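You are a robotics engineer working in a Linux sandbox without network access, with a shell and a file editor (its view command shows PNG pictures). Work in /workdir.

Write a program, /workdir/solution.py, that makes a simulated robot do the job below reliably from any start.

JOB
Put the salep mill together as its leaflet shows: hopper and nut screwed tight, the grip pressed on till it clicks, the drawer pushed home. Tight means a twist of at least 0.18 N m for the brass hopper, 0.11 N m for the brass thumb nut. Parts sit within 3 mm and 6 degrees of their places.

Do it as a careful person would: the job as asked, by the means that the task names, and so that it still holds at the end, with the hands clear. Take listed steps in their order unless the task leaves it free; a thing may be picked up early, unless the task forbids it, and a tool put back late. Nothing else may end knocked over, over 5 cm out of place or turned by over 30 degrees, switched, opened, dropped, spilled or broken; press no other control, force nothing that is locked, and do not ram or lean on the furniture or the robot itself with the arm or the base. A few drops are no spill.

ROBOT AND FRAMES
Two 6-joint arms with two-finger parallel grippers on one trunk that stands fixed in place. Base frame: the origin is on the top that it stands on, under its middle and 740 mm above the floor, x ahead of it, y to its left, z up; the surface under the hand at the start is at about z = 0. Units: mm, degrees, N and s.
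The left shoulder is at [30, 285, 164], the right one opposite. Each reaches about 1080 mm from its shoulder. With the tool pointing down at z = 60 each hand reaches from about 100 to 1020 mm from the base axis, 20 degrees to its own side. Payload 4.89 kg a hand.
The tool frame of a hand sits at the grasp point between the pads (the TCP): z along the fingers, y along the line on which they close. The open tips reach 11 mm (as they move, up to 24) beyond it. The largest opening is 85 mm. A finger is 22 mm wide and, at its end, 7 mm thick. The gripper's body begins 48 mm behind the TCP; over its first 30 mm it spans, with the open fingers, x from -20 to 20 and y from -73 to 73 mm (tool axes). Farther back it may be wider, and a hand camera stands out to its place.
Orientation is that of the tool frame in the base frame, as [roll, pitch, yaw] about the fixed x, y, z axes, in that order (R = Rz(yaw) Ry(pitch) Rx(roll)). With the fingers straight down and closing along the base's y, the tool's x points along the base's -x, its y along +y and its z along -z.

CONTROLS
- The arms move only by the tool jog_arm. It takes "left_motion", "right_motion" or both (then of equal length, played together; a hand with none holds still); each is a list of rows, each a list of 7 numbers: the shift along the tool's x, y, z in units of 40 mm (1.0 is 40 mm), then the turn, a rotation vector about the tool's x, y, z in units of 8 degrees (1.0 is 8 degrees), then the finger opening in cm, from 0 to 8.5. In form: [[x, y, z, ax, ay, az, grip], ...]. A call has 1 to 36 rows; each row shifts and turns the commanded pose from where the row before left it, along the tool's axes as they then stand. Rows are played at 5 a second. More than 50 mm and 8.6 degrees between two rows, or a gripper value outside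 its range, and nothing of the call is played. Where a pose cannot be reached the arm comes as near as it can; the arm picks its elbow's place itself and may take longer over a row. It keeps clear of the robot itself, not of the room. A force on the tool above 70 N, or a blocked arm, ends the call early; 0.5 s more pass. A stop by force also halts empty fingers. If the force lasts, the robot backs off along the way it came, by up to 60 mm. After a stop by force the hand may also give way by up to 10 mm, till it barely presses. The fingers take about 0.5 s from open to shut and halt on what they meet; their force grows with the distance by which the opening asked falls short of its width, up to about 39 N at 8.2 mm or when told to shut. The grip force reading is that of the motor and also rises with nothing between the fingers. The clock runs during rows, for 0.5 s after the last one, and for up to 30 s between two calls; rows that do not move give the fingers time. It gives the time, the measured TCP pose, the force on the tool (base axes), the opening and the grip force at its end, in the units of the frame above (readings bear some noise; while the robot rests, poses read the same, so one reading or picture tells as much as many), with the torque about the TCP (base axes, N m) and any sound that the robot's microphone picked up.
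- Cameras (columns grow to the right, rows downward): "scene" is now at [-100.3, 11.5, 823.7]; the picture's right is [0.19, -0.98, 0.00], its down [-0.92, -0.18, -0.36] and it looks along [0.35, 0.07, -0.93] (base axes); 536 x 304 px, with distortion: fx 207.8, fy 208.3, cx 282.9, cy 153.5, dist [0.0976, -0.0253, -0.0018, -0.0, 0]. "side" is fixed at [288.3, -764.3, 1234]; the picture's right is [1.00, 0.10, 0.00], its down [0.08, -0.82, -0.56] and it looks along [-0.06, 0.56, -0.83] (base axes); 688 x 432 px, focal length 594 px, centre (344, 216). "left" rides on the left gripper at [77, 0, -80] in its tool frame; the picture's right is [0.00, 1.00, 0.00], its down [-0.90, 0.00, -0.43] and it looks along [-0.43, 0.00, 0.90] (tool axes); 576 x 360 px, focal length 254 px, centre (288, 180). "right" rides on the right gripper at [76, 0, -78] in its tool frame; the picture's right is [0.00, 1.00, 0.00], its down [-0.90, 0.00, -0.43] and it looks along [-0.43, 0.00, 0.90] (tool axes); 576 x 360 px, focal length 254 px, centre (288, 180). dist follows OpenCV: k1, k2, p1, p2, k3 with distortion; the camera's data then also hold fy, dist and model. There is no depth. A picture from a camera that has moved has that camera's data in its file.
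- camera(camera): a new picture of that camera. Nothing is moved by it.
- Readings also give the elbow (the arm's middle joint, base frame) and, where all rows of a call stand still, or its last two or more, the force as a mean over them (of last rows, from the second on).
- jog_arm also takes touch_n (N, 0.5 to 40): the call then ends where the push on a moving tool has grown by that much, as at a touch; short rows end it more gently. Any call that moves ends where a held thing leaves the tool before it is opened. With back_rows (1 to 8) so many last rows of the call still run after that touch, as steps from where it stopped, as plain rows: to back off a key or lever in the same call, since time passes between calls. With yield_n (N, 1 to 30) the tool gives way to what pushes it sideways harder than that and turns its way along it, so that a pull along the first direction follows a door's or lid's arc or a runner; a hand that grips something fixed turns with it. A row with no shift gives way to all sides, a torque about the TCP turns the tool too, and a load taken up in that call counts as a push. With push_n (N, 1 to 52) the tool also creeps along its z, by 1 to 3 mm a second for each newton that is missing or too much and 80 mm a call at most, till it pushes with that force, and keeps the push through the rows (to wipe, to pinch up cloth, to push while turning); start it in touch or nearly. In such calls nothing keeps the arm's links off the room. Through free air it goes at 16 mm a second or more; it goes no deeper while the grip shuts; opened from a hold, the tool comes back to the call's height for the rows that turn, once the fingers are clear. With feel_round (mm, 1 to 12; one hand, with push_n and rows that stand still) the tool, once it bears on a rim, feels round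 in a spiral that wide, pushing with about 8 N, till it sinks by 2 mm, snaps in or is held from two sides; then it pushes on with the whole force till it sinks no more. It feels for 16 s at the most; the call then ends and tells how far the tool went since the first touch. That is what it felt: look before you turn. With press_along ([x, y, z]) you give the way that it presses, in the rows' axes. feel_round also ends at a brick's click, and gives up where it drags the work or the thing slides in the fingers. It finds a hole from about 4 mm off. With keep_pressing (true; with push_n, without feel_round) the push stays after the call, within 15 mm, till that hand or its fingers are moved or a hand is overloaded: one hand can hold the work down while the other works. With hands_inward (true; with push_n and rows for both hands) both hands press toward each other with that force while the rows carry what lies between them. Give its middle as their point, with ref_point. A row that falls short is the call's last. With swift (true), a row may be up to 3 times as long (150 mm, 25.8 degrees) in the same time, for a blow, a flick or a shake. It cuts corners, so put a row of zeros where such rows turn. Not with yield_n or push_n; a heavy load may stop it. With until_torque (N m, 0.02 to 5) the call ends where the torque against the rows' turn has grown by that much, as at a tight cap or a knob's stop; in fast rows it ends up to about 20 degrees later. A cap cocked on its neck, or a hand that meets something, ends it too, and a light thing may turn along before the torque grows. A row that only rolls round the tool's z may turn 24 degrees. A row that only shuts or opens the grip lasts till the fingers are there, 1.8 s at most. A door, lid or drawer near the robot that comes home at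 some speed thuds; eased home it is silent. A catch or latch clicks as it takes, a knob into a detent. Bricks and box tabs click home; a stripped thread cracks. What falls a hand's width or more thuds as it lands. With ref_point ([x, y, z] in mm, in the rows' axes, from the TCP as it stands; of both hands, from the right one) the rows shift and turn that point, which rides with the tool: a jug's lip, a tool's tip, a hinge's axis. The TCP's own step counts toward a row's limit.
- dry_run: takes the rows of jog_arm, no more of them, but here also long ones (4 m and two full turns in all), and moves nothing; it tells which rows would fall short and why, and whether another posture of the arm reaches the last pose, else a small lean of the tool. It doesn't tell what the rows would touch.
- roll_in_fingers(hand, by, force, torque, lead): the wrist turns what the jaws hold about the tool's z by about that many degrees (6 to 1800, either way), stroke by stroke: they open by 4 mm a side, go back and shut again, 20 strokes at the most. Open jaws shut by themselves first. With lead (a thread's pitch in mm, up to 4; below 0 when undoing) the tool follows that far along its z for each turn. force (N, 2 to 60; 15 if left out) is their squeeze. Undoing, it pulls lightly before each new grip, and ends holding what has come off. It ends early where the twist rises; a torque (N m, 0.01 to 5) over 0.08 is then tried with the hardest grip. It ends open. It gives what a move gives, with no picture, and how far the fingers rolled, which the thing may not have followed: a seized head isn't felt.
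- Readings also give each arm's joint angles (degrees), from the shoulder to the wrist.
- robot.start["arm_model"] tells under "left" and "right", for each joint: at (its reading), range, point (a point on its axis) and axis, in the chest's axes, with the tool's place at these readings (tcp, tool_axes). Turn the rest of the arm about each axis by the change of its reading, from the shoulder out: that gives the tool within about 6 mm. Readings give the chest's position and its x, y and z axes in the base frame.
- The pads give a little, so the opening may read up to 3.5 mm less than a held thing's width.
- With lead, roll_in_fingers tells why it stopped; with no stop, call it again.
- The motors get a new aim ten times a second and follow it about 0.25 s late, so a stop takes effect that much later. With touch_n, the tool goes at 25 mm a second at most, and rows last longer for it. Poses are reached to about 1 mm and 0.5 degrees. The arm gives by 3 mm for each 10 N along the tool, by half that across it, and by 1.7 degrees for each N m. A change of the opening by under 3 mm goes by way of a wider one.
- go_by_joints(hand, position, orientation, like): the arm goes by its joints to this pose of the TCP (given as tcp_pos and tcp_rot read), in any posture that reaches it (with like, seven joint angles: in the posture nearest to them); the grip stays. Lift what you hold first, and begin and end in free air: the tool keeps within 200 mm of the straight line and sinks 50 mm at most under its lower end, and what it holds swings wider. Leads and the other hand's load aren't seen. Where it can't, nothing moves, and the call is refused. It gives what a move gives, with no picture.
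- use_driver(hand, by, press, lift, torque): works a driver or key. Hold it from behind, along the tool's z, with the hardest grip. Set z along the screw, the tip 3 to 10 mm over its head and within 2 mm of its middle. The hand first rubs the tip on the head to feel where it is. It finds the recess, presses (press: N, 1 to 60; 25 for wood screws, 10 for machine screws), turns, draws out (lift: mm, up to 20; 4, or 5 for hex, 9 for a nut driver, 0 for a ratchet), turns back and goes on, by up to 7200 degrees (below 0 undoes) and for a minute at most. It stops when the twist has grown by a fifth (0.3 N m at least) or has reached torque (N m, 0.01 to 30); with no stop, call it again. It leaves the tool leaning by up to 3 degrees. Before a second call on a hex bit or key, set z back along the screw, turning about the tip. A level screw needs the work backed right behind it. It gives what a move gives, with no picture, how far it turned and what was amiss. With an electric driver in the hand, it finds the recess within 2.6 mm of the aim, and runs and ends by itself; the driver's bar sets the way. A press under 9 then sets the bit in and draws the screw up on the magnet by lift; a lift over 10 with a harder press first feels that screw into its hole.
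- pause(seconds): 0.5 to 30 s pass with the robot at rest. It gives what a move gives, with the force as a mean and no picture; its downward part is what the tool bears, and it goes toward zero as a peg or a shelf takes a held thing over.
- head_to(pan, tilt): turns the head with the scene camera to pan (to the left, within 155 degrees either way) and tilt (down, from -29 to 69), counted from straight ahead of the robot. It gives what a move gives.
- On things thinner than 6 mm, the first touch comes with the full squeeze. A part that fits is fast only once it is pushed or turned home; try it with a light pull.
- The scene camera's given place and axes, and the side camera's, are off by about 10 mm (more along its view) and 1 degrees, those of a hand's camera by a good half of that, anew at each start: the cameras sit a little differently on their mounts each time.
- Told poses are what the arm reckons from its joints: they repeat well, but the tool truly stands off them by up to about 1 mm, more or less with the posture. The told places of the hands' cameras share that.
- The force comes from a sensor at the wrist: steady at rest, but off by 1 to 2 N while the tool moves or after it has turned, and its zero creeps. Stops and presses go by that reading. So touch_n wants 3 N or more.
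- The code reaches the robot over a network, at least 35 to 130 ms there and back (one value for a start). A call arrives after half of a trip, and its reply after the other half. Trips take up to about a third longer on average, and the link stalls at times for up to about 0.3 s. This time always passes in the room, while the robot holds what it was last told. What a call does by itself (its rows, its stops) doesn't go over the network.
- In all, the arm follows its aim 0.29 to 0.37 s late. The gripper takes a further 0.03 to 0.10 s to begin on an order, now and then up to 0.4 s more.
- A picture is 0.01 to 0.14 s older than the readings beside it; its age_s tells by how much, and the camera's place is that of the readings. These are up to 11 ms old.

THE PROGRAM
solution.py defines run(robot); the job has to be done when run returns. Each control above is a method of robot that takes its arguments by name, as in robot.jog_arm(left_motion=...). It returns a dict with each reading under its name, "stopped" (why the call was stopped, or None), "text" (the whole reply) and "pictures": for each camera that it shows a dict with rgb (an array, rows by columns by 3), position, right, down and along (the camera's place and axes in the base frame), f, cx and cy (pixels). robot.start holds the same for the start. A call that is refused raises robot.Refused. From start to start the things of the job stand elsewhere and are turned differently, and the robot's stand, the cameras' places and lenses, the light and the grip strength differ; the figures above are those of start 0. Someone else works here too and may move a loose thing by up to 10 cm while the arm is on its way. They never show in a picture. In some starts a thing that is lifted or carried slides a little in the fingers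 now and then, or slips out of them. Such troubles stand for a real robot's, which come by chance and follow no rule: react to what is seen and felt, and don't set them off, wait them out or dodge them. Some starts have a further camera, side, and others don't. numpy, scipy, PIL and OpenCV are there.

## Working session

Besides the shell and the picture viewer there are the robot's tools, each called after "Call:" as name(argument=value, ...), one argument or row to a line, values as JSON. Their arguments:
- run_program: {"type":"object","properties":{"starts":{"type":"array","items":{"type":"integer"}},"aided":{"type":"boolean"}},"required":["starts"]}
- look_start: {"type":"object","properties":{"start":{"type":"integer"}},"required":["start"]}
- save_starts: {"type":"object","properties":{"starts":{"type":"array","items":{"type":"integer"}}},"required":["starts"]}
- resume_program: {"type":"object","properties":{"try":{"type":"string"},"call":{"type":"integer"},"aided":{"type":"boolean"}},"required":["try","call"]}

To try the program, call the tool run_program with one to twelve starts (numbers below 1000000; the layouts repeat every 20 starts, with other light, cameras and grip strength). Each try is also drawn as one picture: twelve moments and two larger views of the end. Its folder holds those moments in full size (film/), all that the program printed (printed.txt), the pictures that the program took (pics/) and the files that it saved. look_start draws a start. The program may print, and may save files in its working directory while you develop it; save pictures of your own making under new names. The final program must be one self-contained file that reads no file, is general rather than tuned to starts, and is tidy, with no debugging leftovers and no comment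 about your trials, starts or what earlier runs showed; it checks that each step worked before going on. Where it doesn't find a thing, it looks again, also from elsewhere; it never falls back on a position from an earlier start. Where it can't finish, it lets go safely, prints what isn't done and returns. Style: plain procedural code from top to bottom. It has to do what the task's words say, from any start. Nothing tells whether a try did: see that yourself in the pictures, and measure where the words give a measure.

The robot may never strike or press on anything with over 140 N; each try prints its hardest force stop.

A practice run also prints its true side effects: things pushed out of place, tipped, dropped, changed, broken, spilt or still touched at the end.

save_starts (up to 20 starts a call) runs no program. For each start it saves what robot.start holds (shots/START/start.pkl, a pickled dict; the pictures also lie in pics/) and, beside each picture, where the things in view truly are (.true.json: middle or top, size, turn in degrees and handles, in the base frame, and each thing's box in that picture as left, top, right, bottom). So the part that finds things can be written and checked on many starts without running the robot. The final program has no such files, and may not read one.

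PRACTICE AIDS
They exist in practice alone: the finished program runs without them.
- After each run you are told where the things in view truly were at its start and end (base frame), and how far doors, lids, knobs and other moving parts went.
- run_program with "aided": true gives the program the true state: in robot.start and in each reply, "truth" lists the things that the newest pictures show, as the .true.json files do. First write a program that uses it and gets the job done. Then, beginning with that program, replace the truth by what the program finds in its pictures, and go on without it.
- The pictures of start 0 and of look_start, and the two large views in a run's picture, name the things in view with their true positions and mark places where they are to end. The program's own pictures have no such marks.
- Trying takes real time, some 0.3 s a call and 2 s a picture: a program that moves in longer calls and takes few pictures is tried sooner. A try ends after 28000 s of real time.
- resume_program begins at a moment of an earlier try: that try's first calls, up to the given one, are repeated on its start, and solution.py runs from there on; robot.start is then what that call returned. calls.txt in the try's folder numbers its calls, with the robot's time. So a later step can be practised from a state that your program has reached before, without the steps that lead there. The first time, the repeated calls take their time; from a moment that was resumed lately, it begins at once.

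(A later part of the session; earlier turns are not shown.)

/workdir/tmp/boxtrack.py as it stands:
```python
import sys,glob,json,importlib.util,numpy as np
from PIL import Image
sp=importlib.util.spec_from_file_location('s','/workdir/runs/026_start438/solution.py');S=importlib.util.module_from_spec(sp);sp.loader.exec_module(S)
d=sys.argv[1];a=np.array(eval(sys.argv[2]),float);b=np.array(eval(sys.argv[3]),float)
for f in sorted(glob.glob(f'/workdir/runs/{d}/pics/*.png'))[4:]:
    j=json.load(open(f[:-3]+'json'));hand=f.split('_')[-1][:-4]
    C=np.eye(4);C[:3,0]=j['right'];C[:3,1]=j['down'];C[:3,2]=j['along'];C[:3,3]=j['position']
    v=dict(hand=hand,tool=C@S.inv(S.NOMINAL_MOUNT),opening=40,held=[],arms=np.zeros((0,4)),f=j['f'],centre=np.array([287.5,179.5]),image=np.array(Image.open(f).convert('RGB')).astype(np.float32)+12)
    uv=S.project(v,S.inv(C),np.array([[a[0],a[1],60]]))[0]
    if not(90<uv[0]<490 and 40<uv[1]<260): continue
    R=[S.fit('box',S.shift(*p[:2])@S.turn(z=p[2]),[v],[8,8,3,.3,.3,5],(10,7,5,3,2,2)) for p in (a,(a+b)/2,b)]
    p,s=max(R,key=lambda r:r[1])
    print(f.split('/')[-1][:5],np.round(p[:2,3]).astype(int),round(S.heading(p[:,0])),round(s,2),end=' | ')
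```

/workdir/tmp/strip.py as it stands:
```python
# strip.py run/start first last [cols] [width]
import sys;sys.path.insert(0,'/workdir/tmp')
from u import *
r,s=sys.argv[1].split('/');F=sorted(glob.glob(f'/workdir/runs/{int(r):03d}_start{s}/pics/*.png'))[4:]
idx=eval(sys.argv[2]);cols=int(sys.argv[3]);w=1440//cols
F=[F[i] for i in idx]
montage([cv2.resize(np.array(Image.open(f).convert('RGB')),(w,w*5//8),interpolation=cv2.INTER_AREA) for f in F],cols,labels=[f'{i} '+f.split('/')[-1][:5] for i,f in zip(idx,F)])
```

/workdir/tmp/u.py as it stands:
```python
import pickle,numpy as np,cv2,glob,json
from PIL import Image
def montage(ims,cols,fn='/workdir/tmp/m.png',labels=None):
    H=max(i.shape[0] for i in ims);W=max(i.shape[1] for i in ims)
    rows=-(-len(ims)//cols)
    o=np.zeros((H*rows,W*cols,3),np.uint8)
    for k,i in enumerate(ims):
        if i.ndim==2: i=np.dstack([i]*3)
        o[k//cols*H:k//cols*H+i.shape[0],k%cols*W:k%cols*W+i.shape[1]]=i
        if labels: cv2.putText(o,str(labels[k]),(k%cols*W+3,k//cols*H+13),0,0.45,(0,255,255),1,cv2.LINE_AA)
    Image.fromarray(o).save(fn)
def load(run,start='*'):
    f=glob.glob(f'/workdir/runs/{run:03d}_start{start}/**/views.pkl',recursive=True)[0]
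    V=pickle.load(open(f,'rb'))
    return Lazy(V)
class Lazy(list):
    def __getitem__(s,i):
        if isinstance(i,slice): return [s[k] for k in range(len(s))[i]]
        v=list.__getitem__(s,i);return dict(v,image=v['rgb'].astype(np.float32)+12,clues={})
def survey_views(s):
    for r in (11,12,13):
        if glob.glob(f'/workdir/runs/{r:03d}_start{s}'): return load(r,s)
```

Call:
run_program(
  starts=[457,479,501,525,546,567],
)

```text
start 457: the program ran to its end; ended at 995 s after 360 calls; force stops 0; side effects: none; picture: runs/027_start457/film.png
truly, at the start (base frame, mm): mill box middle [305.0, -9.0, 40.0], turned -132.0 degrees; powder drawer middle [446.0, 220.0, 27.0], turned 23.0 degrees; burr spindle middle [486.0, 338.0, 53.0], turned -169.0 degrees; ring burr middle [546.0, 247.0, 10.0], turned 97.0 degrees; hopper cover middle [401.0, -170.0, 21.0], turned -172.0 degrees; mill crank middle [495.0, -334.0, 13.0], turned -173.0 degrees; brass hopper middle [246.0, 143.0, 38.0], turned -28.0 degrees; brass thumb nut middle [255.0, -256.0, 20.0], turned -108.0 degrees; wooden grip middle [392.0, -276.0, 26.0], turned -54.0 degrees; mill leaflet middle [620.0, -7.0, 133.0], turned -90.0 degrees; burr board middle [378.0, 208.0, 16.0], turned -90.0 degrees; crank board middle [378.0, -222.0, 16.0], turned -90.0 degrees
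truly, at the end (base frame, mm): mill box middle [301.0, -9.0, 40.0], turned -134.0 degrees; powder drawer middle [292.0, 2.0, 39.0], turned -134.0 degrees; burr spindle middle [302.0, -8.0, 112.0], turned 158.0 degrees; ring burr middle [301.0, -9.0, 80.0], turned 49.0 degrees; hopper cover middle [301.0, -8.0, 130.0], turned 166.0 degrees; mill crank middle [277.0, -35.0, 155.0], turned -133.0 degrees; brass hopper middle [301.0, -9.0, 98.0], turned -72.0 degrees; brass thumb nut middle [302.0, -9.0, 163.0], turned 165.0 degrees; wooden grip middle [252.0, -61.0, 169.0], turned -8.0 degrees
Setback: the hopper slipped out of the fingers.
Setback: the cover slipped out of the fingers.
The mill is put together.

start 479: the program ran to its end; ended at 1022 s after 343 calls; force stops 0; side effects: none; picture: runs/027_start479/film.png
truly, at the start (base frame, mm): mill box middle [284.0, -18.0, 40.0], turned -16.0 degrees; powder drawer middle [247.0, 163.0, 27.0], turned -180.0 degrees; burr spindle middle [424.0, 10.0, 53.0], turned -1.0 degrees; ring burr middle [469.0, 321.0, 16.0], turned -23.0 degrees; hopper cover middle [199.0, -231.0, 11.0], turned -3.0 degrees; mill crank middle [484.0, -366.0, 13.0], turned -63.0 degrees; brass hopper middle [325.0, 352.0, 28.0], turned 132.0 degrees; brass thumb nut middle [468.0, -86.0, 10.0], turned 20.0 degrees; wooden grip middle [424.0, -277.0, 26.0], turned 101.0 degrees; mill leaflet middle [620.0, -7.0, 133.0], turned -90.0 degrees; burr board middle [378.0, 208.0, 16.0], turned -90.0 degrees; crank board middle [378.0, -222.0, 16.0], turned -90.0 degrees
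truly, at the end (base frame, mm): mill box middle [283.0, -18.0, 40.0], turned -9.0 degrees; powder drawer middle [281.0, -32.0, 39.0], turned -9.0 degrees; burr spindle middle [283.0, -17.0, 112.0], turned -77.0 degrees; ring burr middle [284.0, -18.0, 80.0], turned -10.0 degrees; hopper cover middle [284.0, -18.0, 130.0], turned 73.0 degrees; mill crank middle [319.0, -22.0, 155.0], turned -8.0 degrees; brass hopper middle [283.0, -18.0, 98.0], turned 73.0 degrees; brass thumb nut middle [284.0, -17.0, 163.0], turned -53.0 degrees; wooden grip middle [355.0, -27.0, 168.0], turned 168.0 degrees
Setback: the cover slipped out of the fingers.
Setback: the cover has moved.
Setback: the cover or a thing near it has moved.
The mill is put together.

start 501: the program ran to its end; ended at 1136 s after 398 calls; force stops 0; side effects: none; picture: runs/027_start501/film.png
truly, at the start (base frame, mm): mill box middle [412.0, 94.0, 40.0], turned 88.0 degrees; powder drawer middle [457.0, 487.0, 22.0], turned 179.0 degrees; burr spindle middle [219.0, 186.0, 53.0], turned 146.0 degrees; ring burr middle [475.0, 349.0, 20.0], turned 127.0 degrees; hopper cover middle [443.0, -107.0, 21.0], turned 14.0 degrees; mill crank middle [445.0, -275.0, 13.0], turned -176.0 degrees; brass hopper middle [270.0, 305.0, 38.0], turned 133.0 degrees; brass thumb nut middle [387.0, -188.0, 20.0], turned 23.0 degrees; wooden grip middle [367.0, -252.0, 16.0], turned -117.0 degrees; mill leaflet middle [623.0, 87.0, 133.0], turned -90.0 degrees; crank board middle [378.0, -122.0, 16.0], turned -90.0 degrees; burr board middle [372.0, 343.0, 16.0], turned -88.0 degrees
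truly, at the end (base frame, mm): mill box middle [359.0, 94.0, 40.0], turned 70.0 degrees; powder drawer middle [373.0, 90.0, 39.0], turned 70.0 degrees; burr spindle middle [360.0, 94.0, 112.0], turned 1.0 degrees; ring burr middle [359.0, 94.0, 80.0], turned 70.0 degrees; hopper cover middle [359.0, 94.0, 130.0], turned 57.0 degrees; mill crank middle [372.0, 129.0, 155.0], turned 70.0 degrees; brass hopper middle [359.0, 94.0, 98.0], turned -124.0 degrees; brass thumb nut middle [360.0, 95.0, 163.0], turned -129.0 degrees; wooden grip middle [384.0, 163.0, 168.0], turned -102.0 degrees; burr board middle [372.0, 343.0, 16.0], turned -88.0 degrees; purple t-shirt middle [317.0, -645.0, 29.0], its own corners (two of the hem, then the upper outer ends) [[338.0, -596.0, 2.0], [332.0, -662.0, 1.0], [336.0, -728.0, 1.0], [280.0, -579.0, 1.0]], the middle of its top edge [306.0, -697.0, 24.0], 20% lying open
Setback: the spindle slipped out of the fingers.
Setback: the spindle slipped out of the fingers.
Setback: the hopper did not go home in its seat.
Setback: the nut slipped out of the fingers.
The mill is put together.

start 525: the program ran to its end; ended at 962 s after 364 calls; force stops 0; side effects: none; picture: runs/027_start525/film.png
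truly, at the start (base frame, mm): mill box middle [314.0, 93.0, 40.0], turned -91.0 degrees; powder drawer middle [381.0, 389.0, 27.0], turned 130.0 degrees; burr spindle middle [201.0, 257.0, 53.0], turned 6.0 degrees; ring burr middle [398.0, 224.0, 20.0], turned -116.0 degrees; hopper cover middle [379.0, -69.0, 21.0], turned 61.0 degrees; mill crank middle [232.0, -112.0, 19.0], turned 57.0 degrees; brass hopper middle [196.0, 163.0, 28.0], turned -92.0 degrees; brass thumb nut middle [535.0, -157.0, 10.0], turned -11.0 degrees; wooden grip middle [355.0, -211.0, 26.0], turned 55.0 degrees; mill leaflet middle [620.0, 93.0, 133.0], turned -90.0 degrees; crank board middle [378.0, -122.0, 16.0], turned -90.0 degrees; burr board middle [342.0, 323.0, 16.0], turned -90.0 degrees
truly, at the end (base frame, mm): mill box middle [313.0, 94.0, 40.0], turned -93.0 degrees; powder drawer middle [299.0, 94.0, 39.0], turned -92.0 degrees; burr spindle middle [314.0, 93.0, 112.0], turned 137.0 degrees; ring burr middle [313.0, 93.0, 80.0], turned -94.0 degrees; hopper cover middle [314.0, 93.0, 130.0], turned 76.0 degrees; mill crank middle [311.0, 57.0, 155.0], turned -94.0 degrees; brass hopper middle [313.0, 94.0, 98.0], turned -135.0 degrees; brass thumb nut middle [313.0, 92.0, 163.0], turned 29.0 degrees; wooden grip middle [308.0, 20.0, 168.0], turned 61.0 degrees; burr board middle [342.0, 323.0, 16.0], turned -90.0 degrees; purple t-shirt middle [317.0, -645.0, 29.0], its own corners (two of the hem, then the upper outer ends) [[338.0, -596.0, 2.0], [332.0, -662.0, 1.0], [336.0, -728.0, 1.0], [280.0, -579.0, 1.0]], the middle of its top edge [306.0, -697.0, 24.0], 20% lying open
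Setback: the nut did not go home in its seat.
The mill is put together.

start 546: the program ran to its end; ended at 1992 s after 586 calls; force stops 0; side effects: none; picture: runs/027_start546/film.png
truly, at the start (base frame, mm): mill box middle [245.0, 46.0, 40.0], turned -93.0 degrees; powder drawer middle [221.0, 226.0, 27.0], turned -40.0 degrees; burr spindle middle [323.0, 262.0, 63.0], turned 86.0 degrees; ring burr middle [174.0, 368.0, 17.0], turned 109.0 degrees; hopper cover middle [388.0, -184.0, 21.0], turned 1.0 degrees; mill crank middle [267.0, -119.0, 23.0], turned -128.0 degrees; brass hopper middle [412.0, 51.0, 28.0], turned 150.0 degrees; brass thumb nut middle [351.0, -93.0, 10.0], turned 153.0 degrees; wooden grip middle [243.0, -254.0, 26.0], turned -169.0 degrees; mill leaflet middle [572.0, 34.0, 133.0], turned -91.0 degrees; crank board middle [289.0, -193.0, 16.0], turned -106.0 degrees
truly, at the end (base frame, mm): mill box middle [242.0, 45.0, 40.0], turned -97.0 degrees; powder drawer middle [228.0, 47.0, 39.0], turned -96.0 degrees; burr spindle middle [242.0, 46.0, 112.0], turned 14.0 degrees; hopper cover middle [242.0, 45.0, 130.0], turned -7.0 degrees; mill crank middle [238.0, 10.0, 155.0], turned -96.0 degrees; brass hopper middle [242.0, 45.0, 98.0], turned 46.0 degrees; brass thumb nut middle [242.0, 45.0, 163.0], turned 37.0 degrees; wooden grip middle [234.0, -26.0, 169.0], turned -81.0 degrees
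Setback: the right hand can't reach its place.
Setback: the right hand can't reach its place.
Setback: the right hand can't reach its place.
Setback: the right hand can't reach its place.
Setback: the ring does not sit in its seat.
Setback: the ring is not where it was.
Setback: the ring lies out of reach.
Setback: the ring lies out of reach.
Setback: the hopper slipped out of the fingers.
Setback: the hopper slipped out of the fingers.
The mill is put together.

start 567: the program ran to its end; ended at 1045 s after 366 calls; force stops 0; side effects: none; picture: runs/027_start567/film.png
truly, at the start (base frame, mm): mill box middle [338.0, 99.0, 40.0], turned -87.0 degrees; powder drawer middle [280.0, 367.0, 27.0], turned 57.0 degrees; burr spindle middle [477.0, 171.0, 53.0], turned -159.0 degrees; ring burr middle [406.0, 350.0, 20.0], turned -175.0 degrees; hopper cover middle [200.0, 107.0, 11.0], turned 177.0 degrees; mill crank middle [268.0, -170.0, 23.0], turned -25.0 degrees; brass hopper middle [285.0, 243.0, 38.0], turned -112.0 degrees; brass thumb nut middle [280.0, -78.0, 20.0], turned -170.0 degrees; wooden grip middle [344.0, -133.0, 26.0], turned -138.0 degrees; mill leaflet middle [633.0, 54.0, 133.0], turned -91.0 degrees; crank board middle [341.0, -144.0, 16.0], turned -77.0 degrees; burr board middle [378.0, 308.0, 16.0], turned -90.0 degrees
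truly, at the end (base frame, mm): mill box middle [335.0, 99.0, 40.0], turned -90.0 degrees; powder drawer middle [320.0, 99.0, 39.0], turned -90.0 degrees; burr spindle middle [335.0, 99.0, 112.0], turned 74.0 degrees; ring burr middle [335.0, 99.0, 80.0], turned -90.0 degrees; hopper cover middle [335.0, 99.0, 130.0], turned -120.0 degrees; mill crank middle [335.0, 63.0, 155.0], turned -89.0 degrees; brass hopper middle [335.0, 99.0, 98.0], turned -159.0 degrees; brass thumb nut middle [335.0, 99.0, 163.0], turned 108.0 degrees; wooden grip middle [336.0, 27.0, 169.0], turned -134.0 degrees; burr board middle [378.0, 308.0, 16.0], turned -90.0 degrees; purple t-shirt middle [318.0, -645.0, 29.0], its own corners (two of the hem, then the upper outer ends) [[338.0, -596.0, 2.0], [333.0, -662.0, 1.0], [336.0, -728.0, 1.0], [280.0, -579.0, 1.0]], the middle of its top edge [307.0, -697.0, 24.0], 20% lying open
Setback: the box or a thing near it has moved.
Setback: the crank slipped out of the fingers.
The mill is put together.
```

```bash
cd /workdir; export OMP_NUM_THREADS=1 OPENBLAS_NUM_THREADS=1; ls runs/027_start546/pics/*.png | wc -l;  python tmp/strip.py 27/546 "range(0,48)" 6; python tmp/boxtrack.py 027_start501 "412,94,88" "359,94,70"
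```

```text
176
017_l [410  89] 89 0.63 | 020_l [413  89] 88 0.63 | 022_l [415  92] 88 0.65 | 028_l [412  94] 88 0.6 | 030_l [412  91] 88 0.72 | 033_l [411  91] 88 0.66 | 037_r [410  91] 88 0.62 | 040_r [412  91] 88 0.72 | 043_r [415  92] 88 0.66 | 069_l [409  93] 88 0.62 | 071_l [410  92] 88 0.68 | 074_l [410  91] 88 0.63 | 080_l [363  90] 72 0.67 | 094_l [364  91] 71 0.56 | 104_l [363  90] 72 0.71 | 114_l [360  91] 72 0.37 | 125_l [363  89] 72 0.54 | 144_l [364  89] 72 0.64 | 167_r [360  89] 67 0.32 | 190_l [363  91] 72 0.39 | 202_l [363  90] 72 0.54 | 206_r [366  90] 72 0.55 | 219_l [364  89] 72 0.46 | 222_l [363  91] 72 0.38 | 236_l [363  93] 71 0.47 | 239_l [362  93] 71 0.49 | 248_l [363  94] 72 0.51 | 250_l [363  93] 72 0.52 | 270_l [360  93] 70 0.52 | 283_r [362  93] 70 0.48 | 285_r [362  92] 70 0.46 | 293_r [362  92] 70 0.52 | 305_r [360  91] 70 0.43 | 307_r [360  91] 70 0.45 | 316_r [361  91] 70 0.5 | 350_r [362  93] 70 0.45 | 352_r [362  92] 70 0.5 | 361_r [362  93] 70 0.46 | 364_r [362  93] 70 0.53 | 368_l [361  92] 70 0.48 | 403_l [359  90] 70 0.59 | 405_l [359  90] 70 0.6 | 407_l [361  95] 70 0.45 | 415_l [359  90] 71 0.57 | 427_r [361  91] 70 0.52 | 429_r [361  92] 70 0.51 | 441_l [358  91] 70 0.49 | 
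```

View /workdir/tmp/m.png

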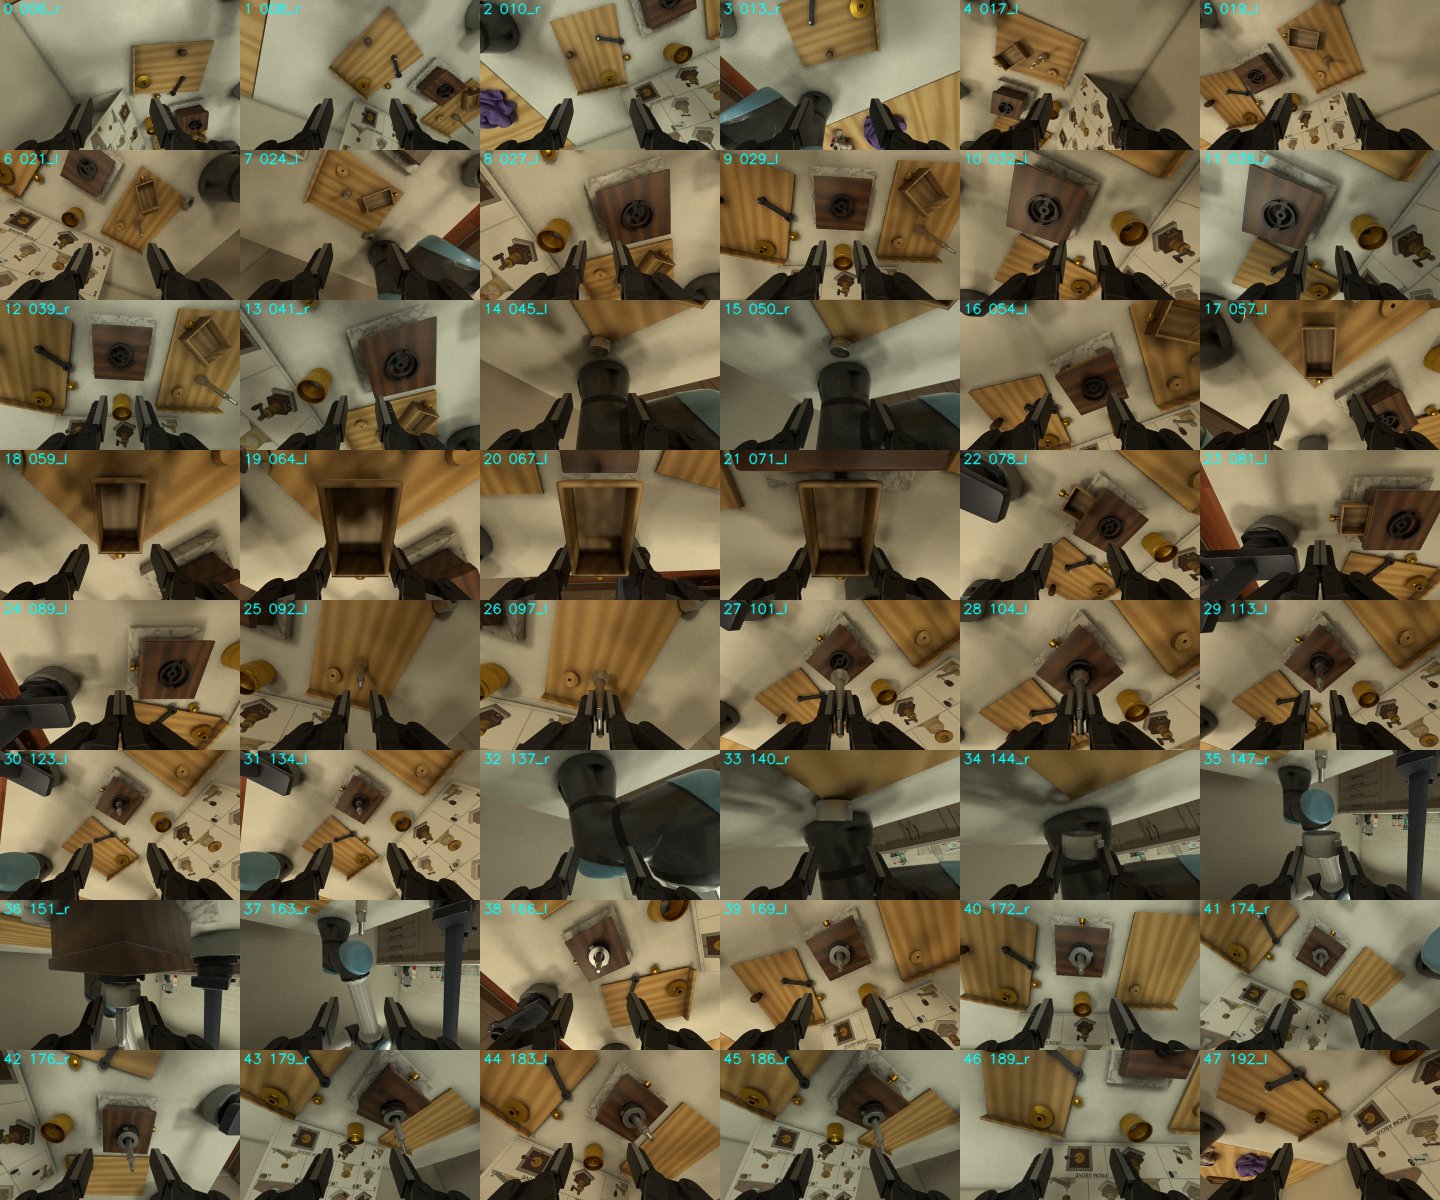

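```bash
cd /workdir; export OMP_NUM_THREADS=1 OPENBLAS_NUM_THREADS=1; python tmp/strip.py 27/546 "range(48,120,2)" 6; cp tmp/m.png tmp/m1.png; python tmp/strip.py 27/546 "[36,38,39,40,43,44]" 3; cp tmp/m.png tmp/m2.png
```

```text
(no output)
```

View /workdir/tmp/m1.png

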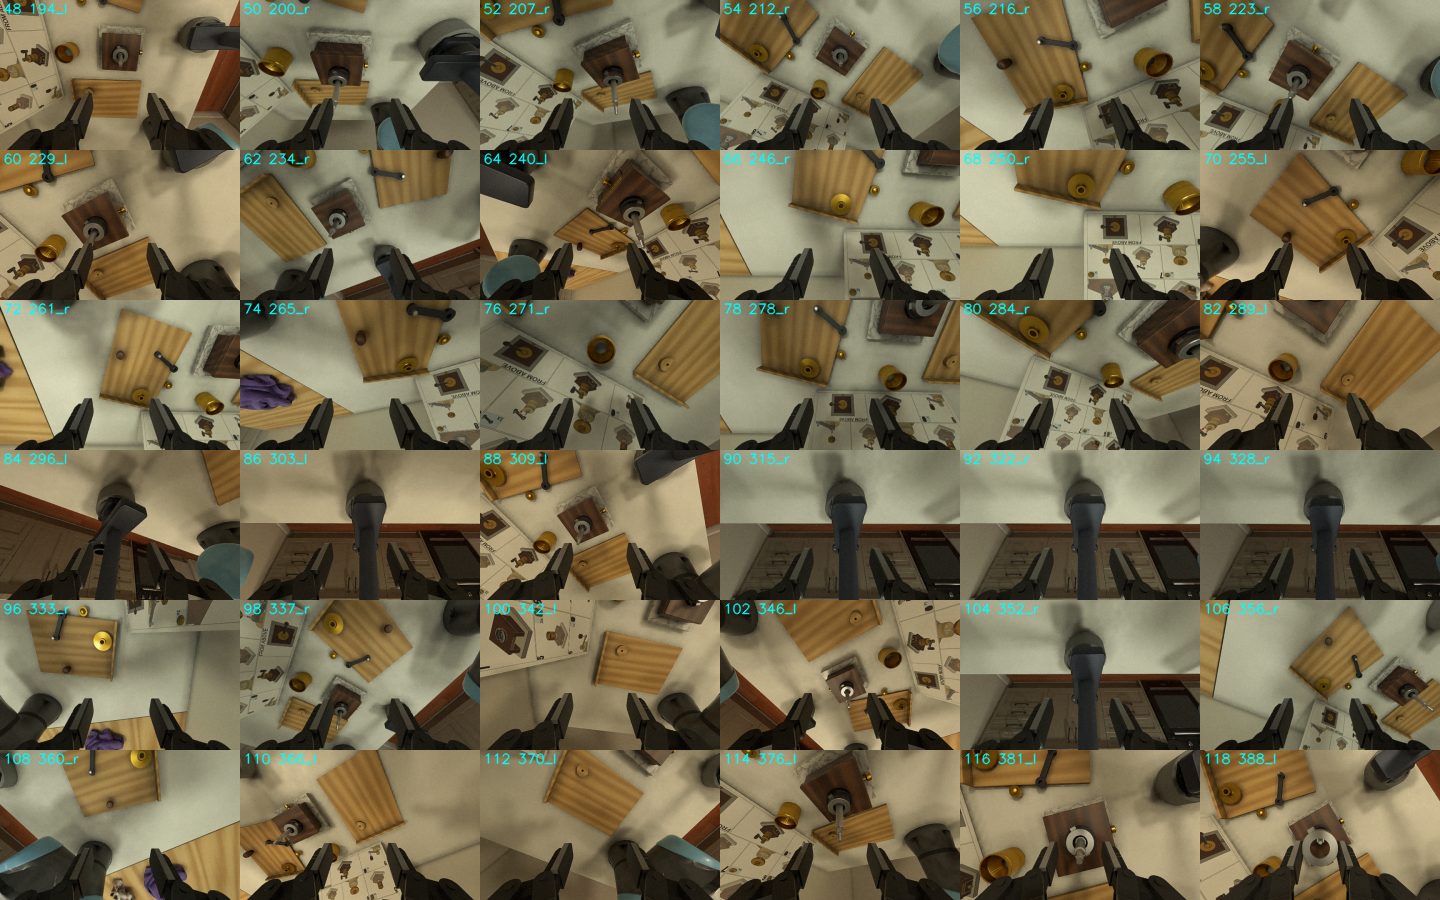

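View /workdir/tmp/m2.png

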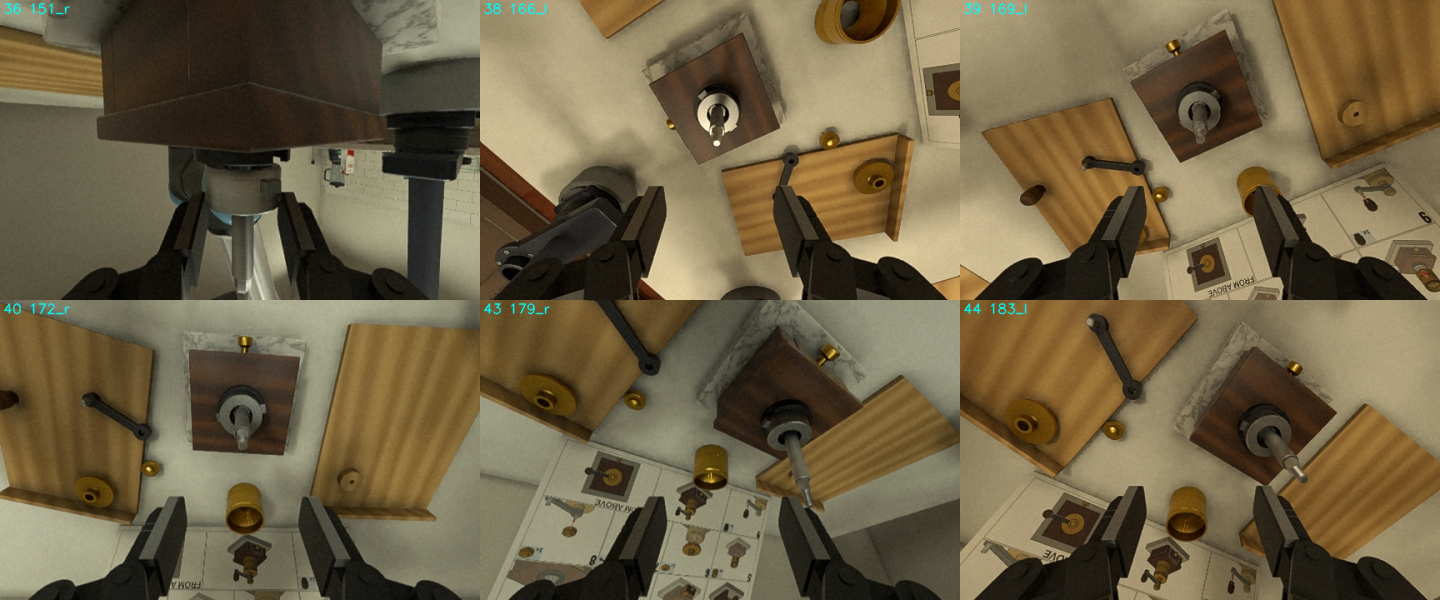

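```bash
cd /workdir; export OMP_NUM_THREADS=1 OPENBLAS_NUM_THREADS=1; python tmp/strip.py 27/546 "[116,117,118,119,120,121,122,140,142,144,146,175]" 3; cat src/d_find.py
```

```text
# ---------------------------------------------------------------- finding things in the pictures

DIRECTIONS = 12
SHADES = {  # ranges of brightness, warmth and redness, against the white of the table
    WALNUT: [(-2.0, -0.6), (0.12, 0.8), (0.035, 0.3)], WOOD: [(-1.4, 0.1), (0.38, 0.82), (-0.06, 0.06)],
    BRASS: [(-2.0, 1.0), (0.8, 4.0), (-1.0, -0.02)], STEEL: [(-1.4, -0.2), (-0.2, 0.42), (-0.06, 0.05)],
    IRON: [(-4.0, -0.75), (-0.3, 0.18), (-0.1, 0.06)], PALE: [(-0.8, 1.0), (-0.12, 0.16), (-0.05, 0.04)]}


def clues(view, shrink=1):
    """Two stacks of maps: how plainly an edge of each direction passes by, and how much a pixel is of each stuff."""
    if shrink not in view["clues"]:
        small = cv2.resize(view["image"], None, fx=1 / shrink, fy=1 / shrink, interpolation=cv2.INTER_AREA)
        tones = np.log(cv2.GaussianBlur(small, (0, 0), 0.9 if shrink == 1 else 0.6))
        du, dv = (cv2.Sobel(tones @ OPPONENT, -1, k, 1 - k) / 8 for k in (1, 0))
        uu, uv, vv = ((a * b).sum(axis=2) for a, b in ((du, du), (du, dv), (dv, dv)))
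        power, angle = np.hypot(uu - vv, 2 * uv), np.arctan2(2 * uv, uu - vv)
        plain = power / (power + 0.02 ** 2) * (power / (cv2.dilate(power, np.ones((3, 3))) + 1e-9))
        edges = [cv2.GaussianBlur(cv2.dilate(plain * np.exp(3.5 * (np.cos(angle - 2 * np.pi * k / DIRECTIONS) - 1)),
                                             np.ones((3, 3))), (0, 0), 1.0) for k in range(DIRECTIONS)]
        pixels = tones[::3, ::3].reshape(-1, 3)
        tones -= np.median(pixels[pixels[:, 2] >= np.percentile(pixels[:, 2], 85)], axis=0)
        tones = tones @ np.array([[0, 1, 0.64], [1, 0, -1], [0, -1, 0.36]], np.float32)
        stuffs = [np.clip(np.minimum(tones - low, high - tones) / [0.4, 0.14, 0.04] + 0.5, 0, 1).prod(axis=2)
                  for low, high in (np.transpose(SHADES[stuff]) for stuff in sorted(SHADES))]
        view["clues"][shrink] = (np.array([e - cv2.blur(e, (25, 25)) for e in edges], np.float16),
                                 np.array(stuffs, np.float16))
    return view["clues"][shrink]


def open_blocks(view):
    """Which blocks of 8 x 8 pixels the fingers and what they hold leave free."""
    if "open" not in view:
        v, u = np.mgrid[4:view["image"].shape[0]:8, 4:view["image"].shape[1]:8]
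        far = 400 * np.c_[(np.c_[u.ravel(), v.ravel()] - 0.5 - view["centre"]) / view["f"], np.ones(u.size)]
        free = in_sight(view, np.eye(4), far, blockers_of(view)).reshape(u.shape)
        view["open"] = ndimage.binary_erosion(free, border_value=1)
    return view["open"]


def read_maps(view, maps, layers, points):
    """What the maps hold where points (camera's frame) show, and whether they do."""
    rows, columns = view["image"].shape[:2]
    u, v = ((points[..., k] / np.maximum(points[..., 2], 1) * view["f"] + float(view["centre"][k] + 0.5)).astype(np.int32)
            for k in (0, 1))
    shown = (u >= 0) & (u < columns) & (v >= 0) & (v < rows)
    u, v, shrink = u * shown, v * shown, rows // maps.shape[1]
    shown &= open_blocks(view)[v >> 3, u >> 3]
    return maps[layers, v // shrink, u // shrink].astype(np.float32) * shown, shown


def thinned(items, count):
    return items[np.linspace(0, len(items) - 1, count).astype(int)]


@functools.lru_cache(maxsize=None)
def sketch(name, direction):
    """The numbers of a few edge points and skin points that show from a direction."""
    thing, eye = THINGS[name], THINGS[name]["middle"] + 350 * unit(direction)
    skin = np.random.default_rng(0).permutation(len(thing["skin"]))[:120]
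    return thinned(outline(thing, eye), 64), thinned(skin[~hidden(thing, thing["skin"][skin], eye)], 24)


def best_views(views, points, others, count=4):
    """The views that show most of some points, and from nearest by."""
    worth = [in_sight(view, inv(camera_pose(view)), points, blockers_of(view, others)).mean()
             / (300 + np.linalg.norm(camera_pose(view)[:3, 3] - points[0])) for view in views]
    return [views[k] for k in np.argsort(worth)[::-1][:count] if worth[k] > 0]


def likeness(name, stances, spots, views, others):
    """How much the pictures look like the thing, for each stance (rows) shifted to each of some near spots."""
    thing, sums = THINGS[name], np.zeros((4, len(stances), len(spots)))
    middles = spots + apply(stances[0], thing["middle"])
    for view in best_views(views, thinned(spots, 20) + apply(stances[0], thinned(thing["skin"], 20)), others):
        back = inv(camera_pose(view))
        free = in_sight(view, back, middles, blockers_of(view, others)) | (thing["radius"] > 100)
        if not free.any():
            continue
        poses = back @ shift(*spots.mean(axis=0)) @ stances
        ways = np.rint(4 * unit(inv(poses)[:, :3, 3] - thing["middle"])).astype(int)
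        lines, dots = map(np.array, zip(*[sketch(name, tuple(way)) for way in ways]))
        point, along, skin = (p @ poses[:, :3, :3].transpose(0, 2, 1)
                              for p in (thing["point"][lines], thing["along"][lines], thing["skin"][dots]))
        normal = np.cross(point + poses[:, None, :3, 3], along)
        layer = np.rint(np.arctan2(normal[..., 1], normal[..., 0]) / np.pi * DIRECTIONS).astype(np.int32) % DIRECTIONS
        moved = poses[:, None, None, :3, 3] + ((spots[free] - spots.mean(axis=0)) @ back[:3, :3].T)[:, None]
        pixel = np.linalg.norm(apply(poses[0], thing["middle"])) / view["f"]
        maps = clues(view, int(np.clip(round((2.4 if thing["radius"] > 100 else 1.6) / pixel), 1, 4)))
        for k, (layers, p) in enumerate(((layer, point), (thing["stuff"][dots].astype(np.int32) - 1, skin))):
            found = read_maps(view, maps[k], layers[:, None], p[:, None].astype(np.float32) + moved.astype(np.float32))
            sums[2 * k:2 * k + 2, :, free] += np.mean(found, axis=3)
    return sums[0] / (sums[1] + 0.3) * (0.25 + sums[2] / (sums[3] + 0.1))


def likely_spots(name, height, views, others, near, pitch):
    """The spots of the table round which the pictures show the thing's main colour at a height over the ground."""
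    thing, spots = THINGS[name], np.moveaxis(np.mgrid[-100:720:pitch, -620:680:pitch, 0:1][..., 0], 0, -1).astype(float)
    stuff = int(np.bincount(thing["stuff"][thing["skin"][:, 2] > 0.6 * thing["middle"][2]]).argmax())
    wanted = np.ones(spots.shape[:2], bool) if near is None else np.linalg.norm(spots[..., :2] - near[0][:2], axis=-1) < near[1]
    points, likely = spots[wanted], np.zeros(wanted.shape)
    points[:, 2] = height + ground(points) * (name in PARTS)
    share, shown = np.swapaxes([read_maps(view, clues(view)[1], stuff - 1, apply(inv(camera_pose(view)), points))
                                for view in views], 0, 1)
    tinted = share.max(axis=0) > 0.4
    for k, view in enumerate(views):
        shown[k, tinted] *= in_sight(view, inv(camera_pose(view)), points[tinted], blockers_of(view, others))
    likely[wanted] = ((share - 0.42) * shown).sum(axis=0)
    return spots[wanted & (ndimage.maximum_filter(likely, 1 + 2 * int(np.ceil(0.22 * min(thing["radius"], 110) / pitch))) > 0.05)]


def guesses(name, lean, views, others, near=None):
    """The few likeliest (likeness, pose) of a thing in a given lean, by a sweep over the table or near a point."""
    stances = np.array(stances_of(name, lean))
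    spots = likely_spots(name, apply(stances[0], THINGS[name]["middle"])[2] + 4, views, others, near, 4 if name in PARTS else 6)
    if name in PARTS:
        spots = np.unique(np.vstack([spots + np.outer(ground(spots + (x, y, 0)), UP) for x, y in arc(20, 0, 300, 6)]), axis=0)
    tiles = (spots[:, :2] // 90) @ [1, 100]
    found = []
    for tile in np.unique(tiles):
        here = spots[tiles == tile]
        scores = likeness(name, stances, here, views, others)
        for _ in range(3):
            stance, spot = np.unravel_index(scores.argmax(), scores.shape)
            found.append((scores[stance, spot], shift(*here[spot]) @ stances[stance]))
            alike = np.abs(stances[:, :3, :3] - stances[stance, :3, :3]).max(axis=(1, 2)) < 0.6
            scores[np.ix_(alike, np.linalg.norm(here - here[spot], axis=1) < 18)] = -1
    return likeliest([guess for guess in found if not overlaps(name, guess[1], others)], 5)


def likeliest(found, count):
    found = sorted(found, key=lambda guess: -guess[0])
    return [guess for guess in found[:count] if guess[0] > 0.7 * found[0][0] > 0]


def stances_of(name, lean):
    """The thing resting on the table with its middle over the origin, in a given lean and each likely heading."""
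    thing, leaning = THINGS[name], turn(*lean)
    if name == "box":
        yaws = heading(world.get(name, np.eye(4))[:, 0]) + np.arange(-42, 48, 6)
    elif name not in PARTS:
        yaws = range(-30, 31, 3)
    else:
        yaws = [0] if name in ROUND and abs(leaning[2, 2]) > 0.99 else range(0, 360, 10)
    stance = shift(*-apply(leaning, thing["middle"])[:2], -apply(leaning, thing["point"])[:, 2].min()) @ leaning
    return [turn(z=yaw) @ stance for yaw in yaws]


def colour_match(name, pose, views, others):
    """How well the thing's visible skin has its colours in the pictures, each of its stuffs counting alike."""
    thing, stuffs = THINGS[name], np.unique(THINGS[name]["stuff"])
    rng, sums = np.random.default_rng(0), np.zeros((len(stuffs), 2))
    for view, (k, stuff) in itertools.product(views, enumerate(stuffs)):
        in_camera = inv(camera_pose(view)) @ pose
        dots = rng.permutation(thing["skin"][thing["stuff"] == stuff])[:100]
        dots = dots[in_sight(view, in_camera, dots, blockers_of(view, others) + [(thing, in_camera)])]
        sums[k] += np.sum(read_maps(view, clues(view)[1], int(stuff) - 1, apply(in_camera, dots)), axis=1)
    weights = np.minimum(sums[:, 1], 10)
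    return weights @ (sums[:, 0] / (sums[:, 1] + 1)) / (weights.sum() + 0.1)


# ---------------------------------------------------------------- where things are

world = {}      # name -> where each loose thing was last seen
lost = {}       # name -> the point round which to look for a thing that is not where it was
seen = {}       # name -> the latest views that showed a thing where it now is
mill = {}       # name -> pose in the box's frame of each part that is fitted; these then belong to the box's shape
BOARDS = ("left board", "right board")
UPRIGHT, OVERTURNED = [(0, 0, 0)], [(0, 90, 0), (180, 0, 0)]
FALLEN = dict(drawer=OVERTURNED + [(-90, 0, 0)], spindle=[(0, 96.5, 0)], ring=[(90, 0, 0), (180, 0, 0)],
              hopper=OVERTURNED, cover=[(180, 0, 0), (0, 148, 0)], crank=[(95, 0, 0), (-95, 0, 0), (0, 169, 0)],
              nut=OVERTURNED + [(0, 148, 0)], grip=OVERTURNED + [(0, 124, 0)])
ASKEW = {name: [(0, 180, 0)] + [(x, y, 0) for lean in range(30, 180, 30)
                                for x, y in arc(lean, 90, 405, 8 if name in ("drawer", "crank") else 1)] for name in PARTS}
FLIPS = [(0, 0, 0), (180, 0, 0), (0, 180, 0), (0, 0, 180)]
FLOORS = [("left board", (135, 100), 10.0), ("right board", (135, 100), 10.0), ("box", 69.6, 21.6), ("box", 52.5, 70.0)]
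FLAT, LEANING = [4, 4, 0.05, 0.05, 0.05, 8], [4, 4, 4, 8, 8, 8]
CHANCE = 0.2                            # the match that any cluttered spot gives
STILL, FOUND, SURE = 0.27, 0.38, 0.5    # the least match for a thing where it is expected, elsewhere, and beyond doubt


def around(*but):
    return [(name, pose) for name, pose in world.items() if name not in but]


def ground(points, but=None):
    """The height of the table, a board or the box under each point."""
    heights = np.zeros(np.shape(points)[:-1])
    for name, half, height in FLOORS:
        if name in world and name != but:
            heights = np.where((np.abs(apply(inv(world[name]), points)[..., :2]) < half).all(axis=-1), height, heights)
    return heights


def resting(name, pose):
    """The pose set down on the ground, and level if it is nearly so."""
    middle = THINGS[name]["middle"]
    if tilt(pose) < 30:
        pose = shift(*apply(pose, middle)) @ turn(z=heading(pose[:, 0])) @ shift(*-middle)
    floor = ground(apply(pose, middle)) if name in PARTS else 0.0
    return shift(z=floor - apply(pose, THINGS[name]["point"])[:, 2].min()) @ pose


def tipped(name, pose):
    """The pose leant over till its middle is as low as the ground under it allows."""
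    middle = THINGS[name]["middle"]
    points = apply(pose, THINGS[name]["point"])
    x, y, _ = np.radians(points - apply(pose, middle)).T
    lift, roll, pitch = linprog([1, 0, 0], -np.c_[np.ones(len(x)), y, -x], points[:, 2] - ground(points),
                                bounds=[(None, None), (-20, 20), (-20, 20)]).x
    return nudged(pose, np.array([0, 0, lift, roll, pitch, 0]), middle)


def sunken(name, pose):
    """By how much more than a fit's usual error the thing would reach into the ground."""
    points = apply(pose, THINGS[name]["point"])
    return max(0.0, np.percentile(ground(points) - points[:, 2], 97) - 2)


def overlaps(name, pose, others):
    """Whether the thing would stand within one of the others."""
    points = apply(pose, thinned(THINGS[name]["skin"], 80))
    for other, place in others:
        local, middle, half = apply(inv(place), points), THINGS[other]["middle"], np.ptp(THINGS[other]["skin"], axis=0) / 2
        within, from_axis = (np.abs(local - middle) < half).all(axis=1), np.hypot(*local.T[:2])
        if other == "box":
            within &= (from_axis < 29) | (points[:, 2] < ground(points) - 3)
        elif other == "leaflet":
            within &= local[:, 2] < 1.73 * (local[:, 0] + 92)
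        if other not in BOARDS and (within & ((other not in ROUND) | (from_axis < half[1]))).mean() > 0.15:
            return True
    return False


def match(name, pose, views, others):
    """How well a pose agrees with the pictures, from 0 to 1; of a part's edges, those of the worst direction count."""
    thing, sums = THINGS[name], np.array([0.0, 2.0])
    sharpness, leeway = (4, 1.0) if name in PARTS else (0, 1.7)
    for view in views:
        in_camera = inv(camera_pose(view)) @ pose
        shown = shown_edges(view, in_camera, thing, blockers_of(view, others))
        if len(shown) >= 5:
            uv, normal = edge_normals(view, in_camera, thing, shown)
            offset, plain = nearest_edges(view, uv, normal, 2)
            weights = (normal @ arc(1, 0, 165, DIRECTIONS).T) ** sharpness
            sums += len(shown) * np.array([(met(offset / leeway, plain) @ weights / (weights.sum(axis=0) + 2)).min(), 1])
    return sums[0] / sums[1] * (0.5 + 0.5 * min(1.0, colour_match(name, pose, views, others) / 0.6))


def best_turn(name, pose, views, others, angles):
    """The thing turned about its own z axis to whichever of the angles matches best."""
    return max((pose @ turn(z=angle) for angle in angles), key=lambda turned: match(name, turned, views, others))


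def by_lugs(pose, views, others):
    """The ring turned to where the pictures show the two sides and the end of its lugs."""
    height, votes = np.full(180, 9.6 if pose[2, 2] > 0 else 3.9), np.zeros(180)
    dots = np.array([np.c_[arc(r, 0, 358, 180), height] for r in (21, 22, 23, 25.5)])
    for view in views:
        in_camera = inv(camera_pose(view)) @ pose
        shown = ndimage.minimum_filter1d(in_sight(view, in_camera, dots[0], blockers_of(view, others + [("ring", pose)])), 3, mode="wrap")
        tones = np.log(np.maximum(sample(view["image"], project(view, in_camera, dots), cv2.INTER_CUBIC), 12)) @ OPPONENT
        side = shown * np.linalg.norm((np.roll(tones, 1, axis=1) - np.roll(tones, -1, axis=1))[:3].mean(axis=0), axis=1)
        end = ndimage.uniform_filter1d(np.linalg.norm(tones[2] - tones[3], axis=1), 9, mode="wrap")
        votes += np.cbrt(np.roll(side, 6) * np.roll(side, -6) * end)
    votes = ndimage.gaussian_filter1d(votes[:90] + votes[90:], 1, mode="wrap")
    return pose @ turn(z=2 * np.argmax(votes * (1 + 0.3 * (np.abs(wrap(np.arange(90), 90)) < 4))))


def bore_shown(name, pose, views, others):
    """How plainly the pictures show the dark bore in the foot of the nut or grip; below zero if they show none there."""
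    dots, shade = np.array([np.c_[arc(r, 0, 330, 12), np.zeros(12)] for r in (1.8, 5.4)]), 0.0
    for view in views if name in ("nut", "grip") else []:
        in_camera = inv(camera_pose(view)) @ pose
        if unit(inv(in_camera)[:3, 3])[2] < -0.4 and in_sight(view, in_camera, dots[1], blockers_of(view, others)).all():
            inner, outer = np.log(sample(view["image"], project(view, in_camera, dots)).mean(axis=2))
            shade += np.median(outer - inner) - 0.28
    return np.clip(shade, -0.3, 0.3)


def credit(found):
    """The worth of a (pose, match); a thing is taken to have fallen over only if that is plainly likelier."""
    return found[1] - 0.06 * (tilt(found[0]) > 30)


def best_of(found):
    return max(found, key=credit, default=(np.eye(4), 0.0))


def right_way(name, pose, views, others):
    """Of the poses that give a part much the same outline, the one for which the pictures speak most."""
    thing, halfway, twins = THINGS[name], shift(z=THINGS[name]["middle"][2]), []
    for flip in FLIPS[:4 if name == "drawer" else 2 if name in ("nut", "grip") or tilt(pose) > 30 else 1]:
        twin = pose @ halfway @ turn(*flip) @ inv(halfway)
        if name == "ring":
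            twin = by_lugs(twin, views, others) if abs(twin[2, 2]) > 0.9 else best_turn(name, twin, views, others, range(0, 180, 10))
        twin = fit(name, twin, views, FLAT, (3, 2, 2), others)[0]
        edges = sum(len(outline(thing, (inv(twin) @ camera_pose(view))[:3, 3])) for view in views)
        worth = credit((twin, match(name, twin, views, others))) + bore_shown(name, twin, views, others)
        twins.append((edges * (worth - CHANCE), twin))
    return max(twins, key=lambda one: one[0])[1]


def refine(name, guess, views, earlier=()):
    """Fit a guess as resting flat and, where it may be propped up, as leaning. Returns pose and match."""
    thing, others = THINGS[name], around(name)
    views = best_views(views, apply(guess, thinned(thing["skin"], 30)), others)
    if not views:
        return guess, 0.0
    distance = min(np.linalg.norm(camera_pose(view)[:3, 3] - apply(guess, thing["middle"])) for view in views)
    reaches = (8, 6, 4, 3, 2, 2) if distance < 260 or thing["radius"] > 100 else (5, 4, 3, 2, 2)
    points, flat = apply(guess, thing["point"]), resting(name, guess)
    pose, score = fit(name, flat, views, FLAT, reaches, others)
    if name in PARTS and (np.ptp(ground(1.25 * points - 0.25 * points.mean(axis=0))) > 0 or max(tilt(guess), *apart(guess, flat)) > 1):
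        leanings = [fit(name, fit(name, start, views, LEANING, reaches, others)[0], views, LEANING, reaches[1:], others)
                    for start in (guess, tipped(name, guess), tipped(name, pose))]
        leaning, better = max(leanings, key=lambda found: found[1] - sunken(name, found[0]) / 50)
        if better - sunken(name, leaning) / 50 > score + 0.03:
            pose = leaning
    if name in PARTS:
        pose = right_way(name, pose, views + list(earlier), others)
    pose = fit(name, pose, views, FLAT, (3, 2, 2), others)[0]
    return pose, match(name, pose, views, others)


def locate(name, views, near=None, leans=UPRIGHT):
    """Search the pictures for a thing, all over or near a (point, radius). Returns its likeliest pose and match."""
    found = likeliest([guess for lean in leans for guess in guesses(name, lean, views, around(name), near)], 10)
    return best_of([refine(name, guess, views) for _, guess in found])Traceback (most recent call last):
  File "/workdir/tmp/strip.py", line 6, in <module>
    F=[F[i] for i in idx]
       ~^^^
IndexError: list index out of range
```

View /workdir/tmp/m.png

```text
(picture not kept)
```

```bash
cd /workdir; export OMP_NUM_THREADS=1 OPENBLAS_NUM_THREADS=1; python tmp/strip.py 27/546 "[116,117,118,119,120,121,122,140,144,146,148,171]" 3
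```

```text
(no output)
```

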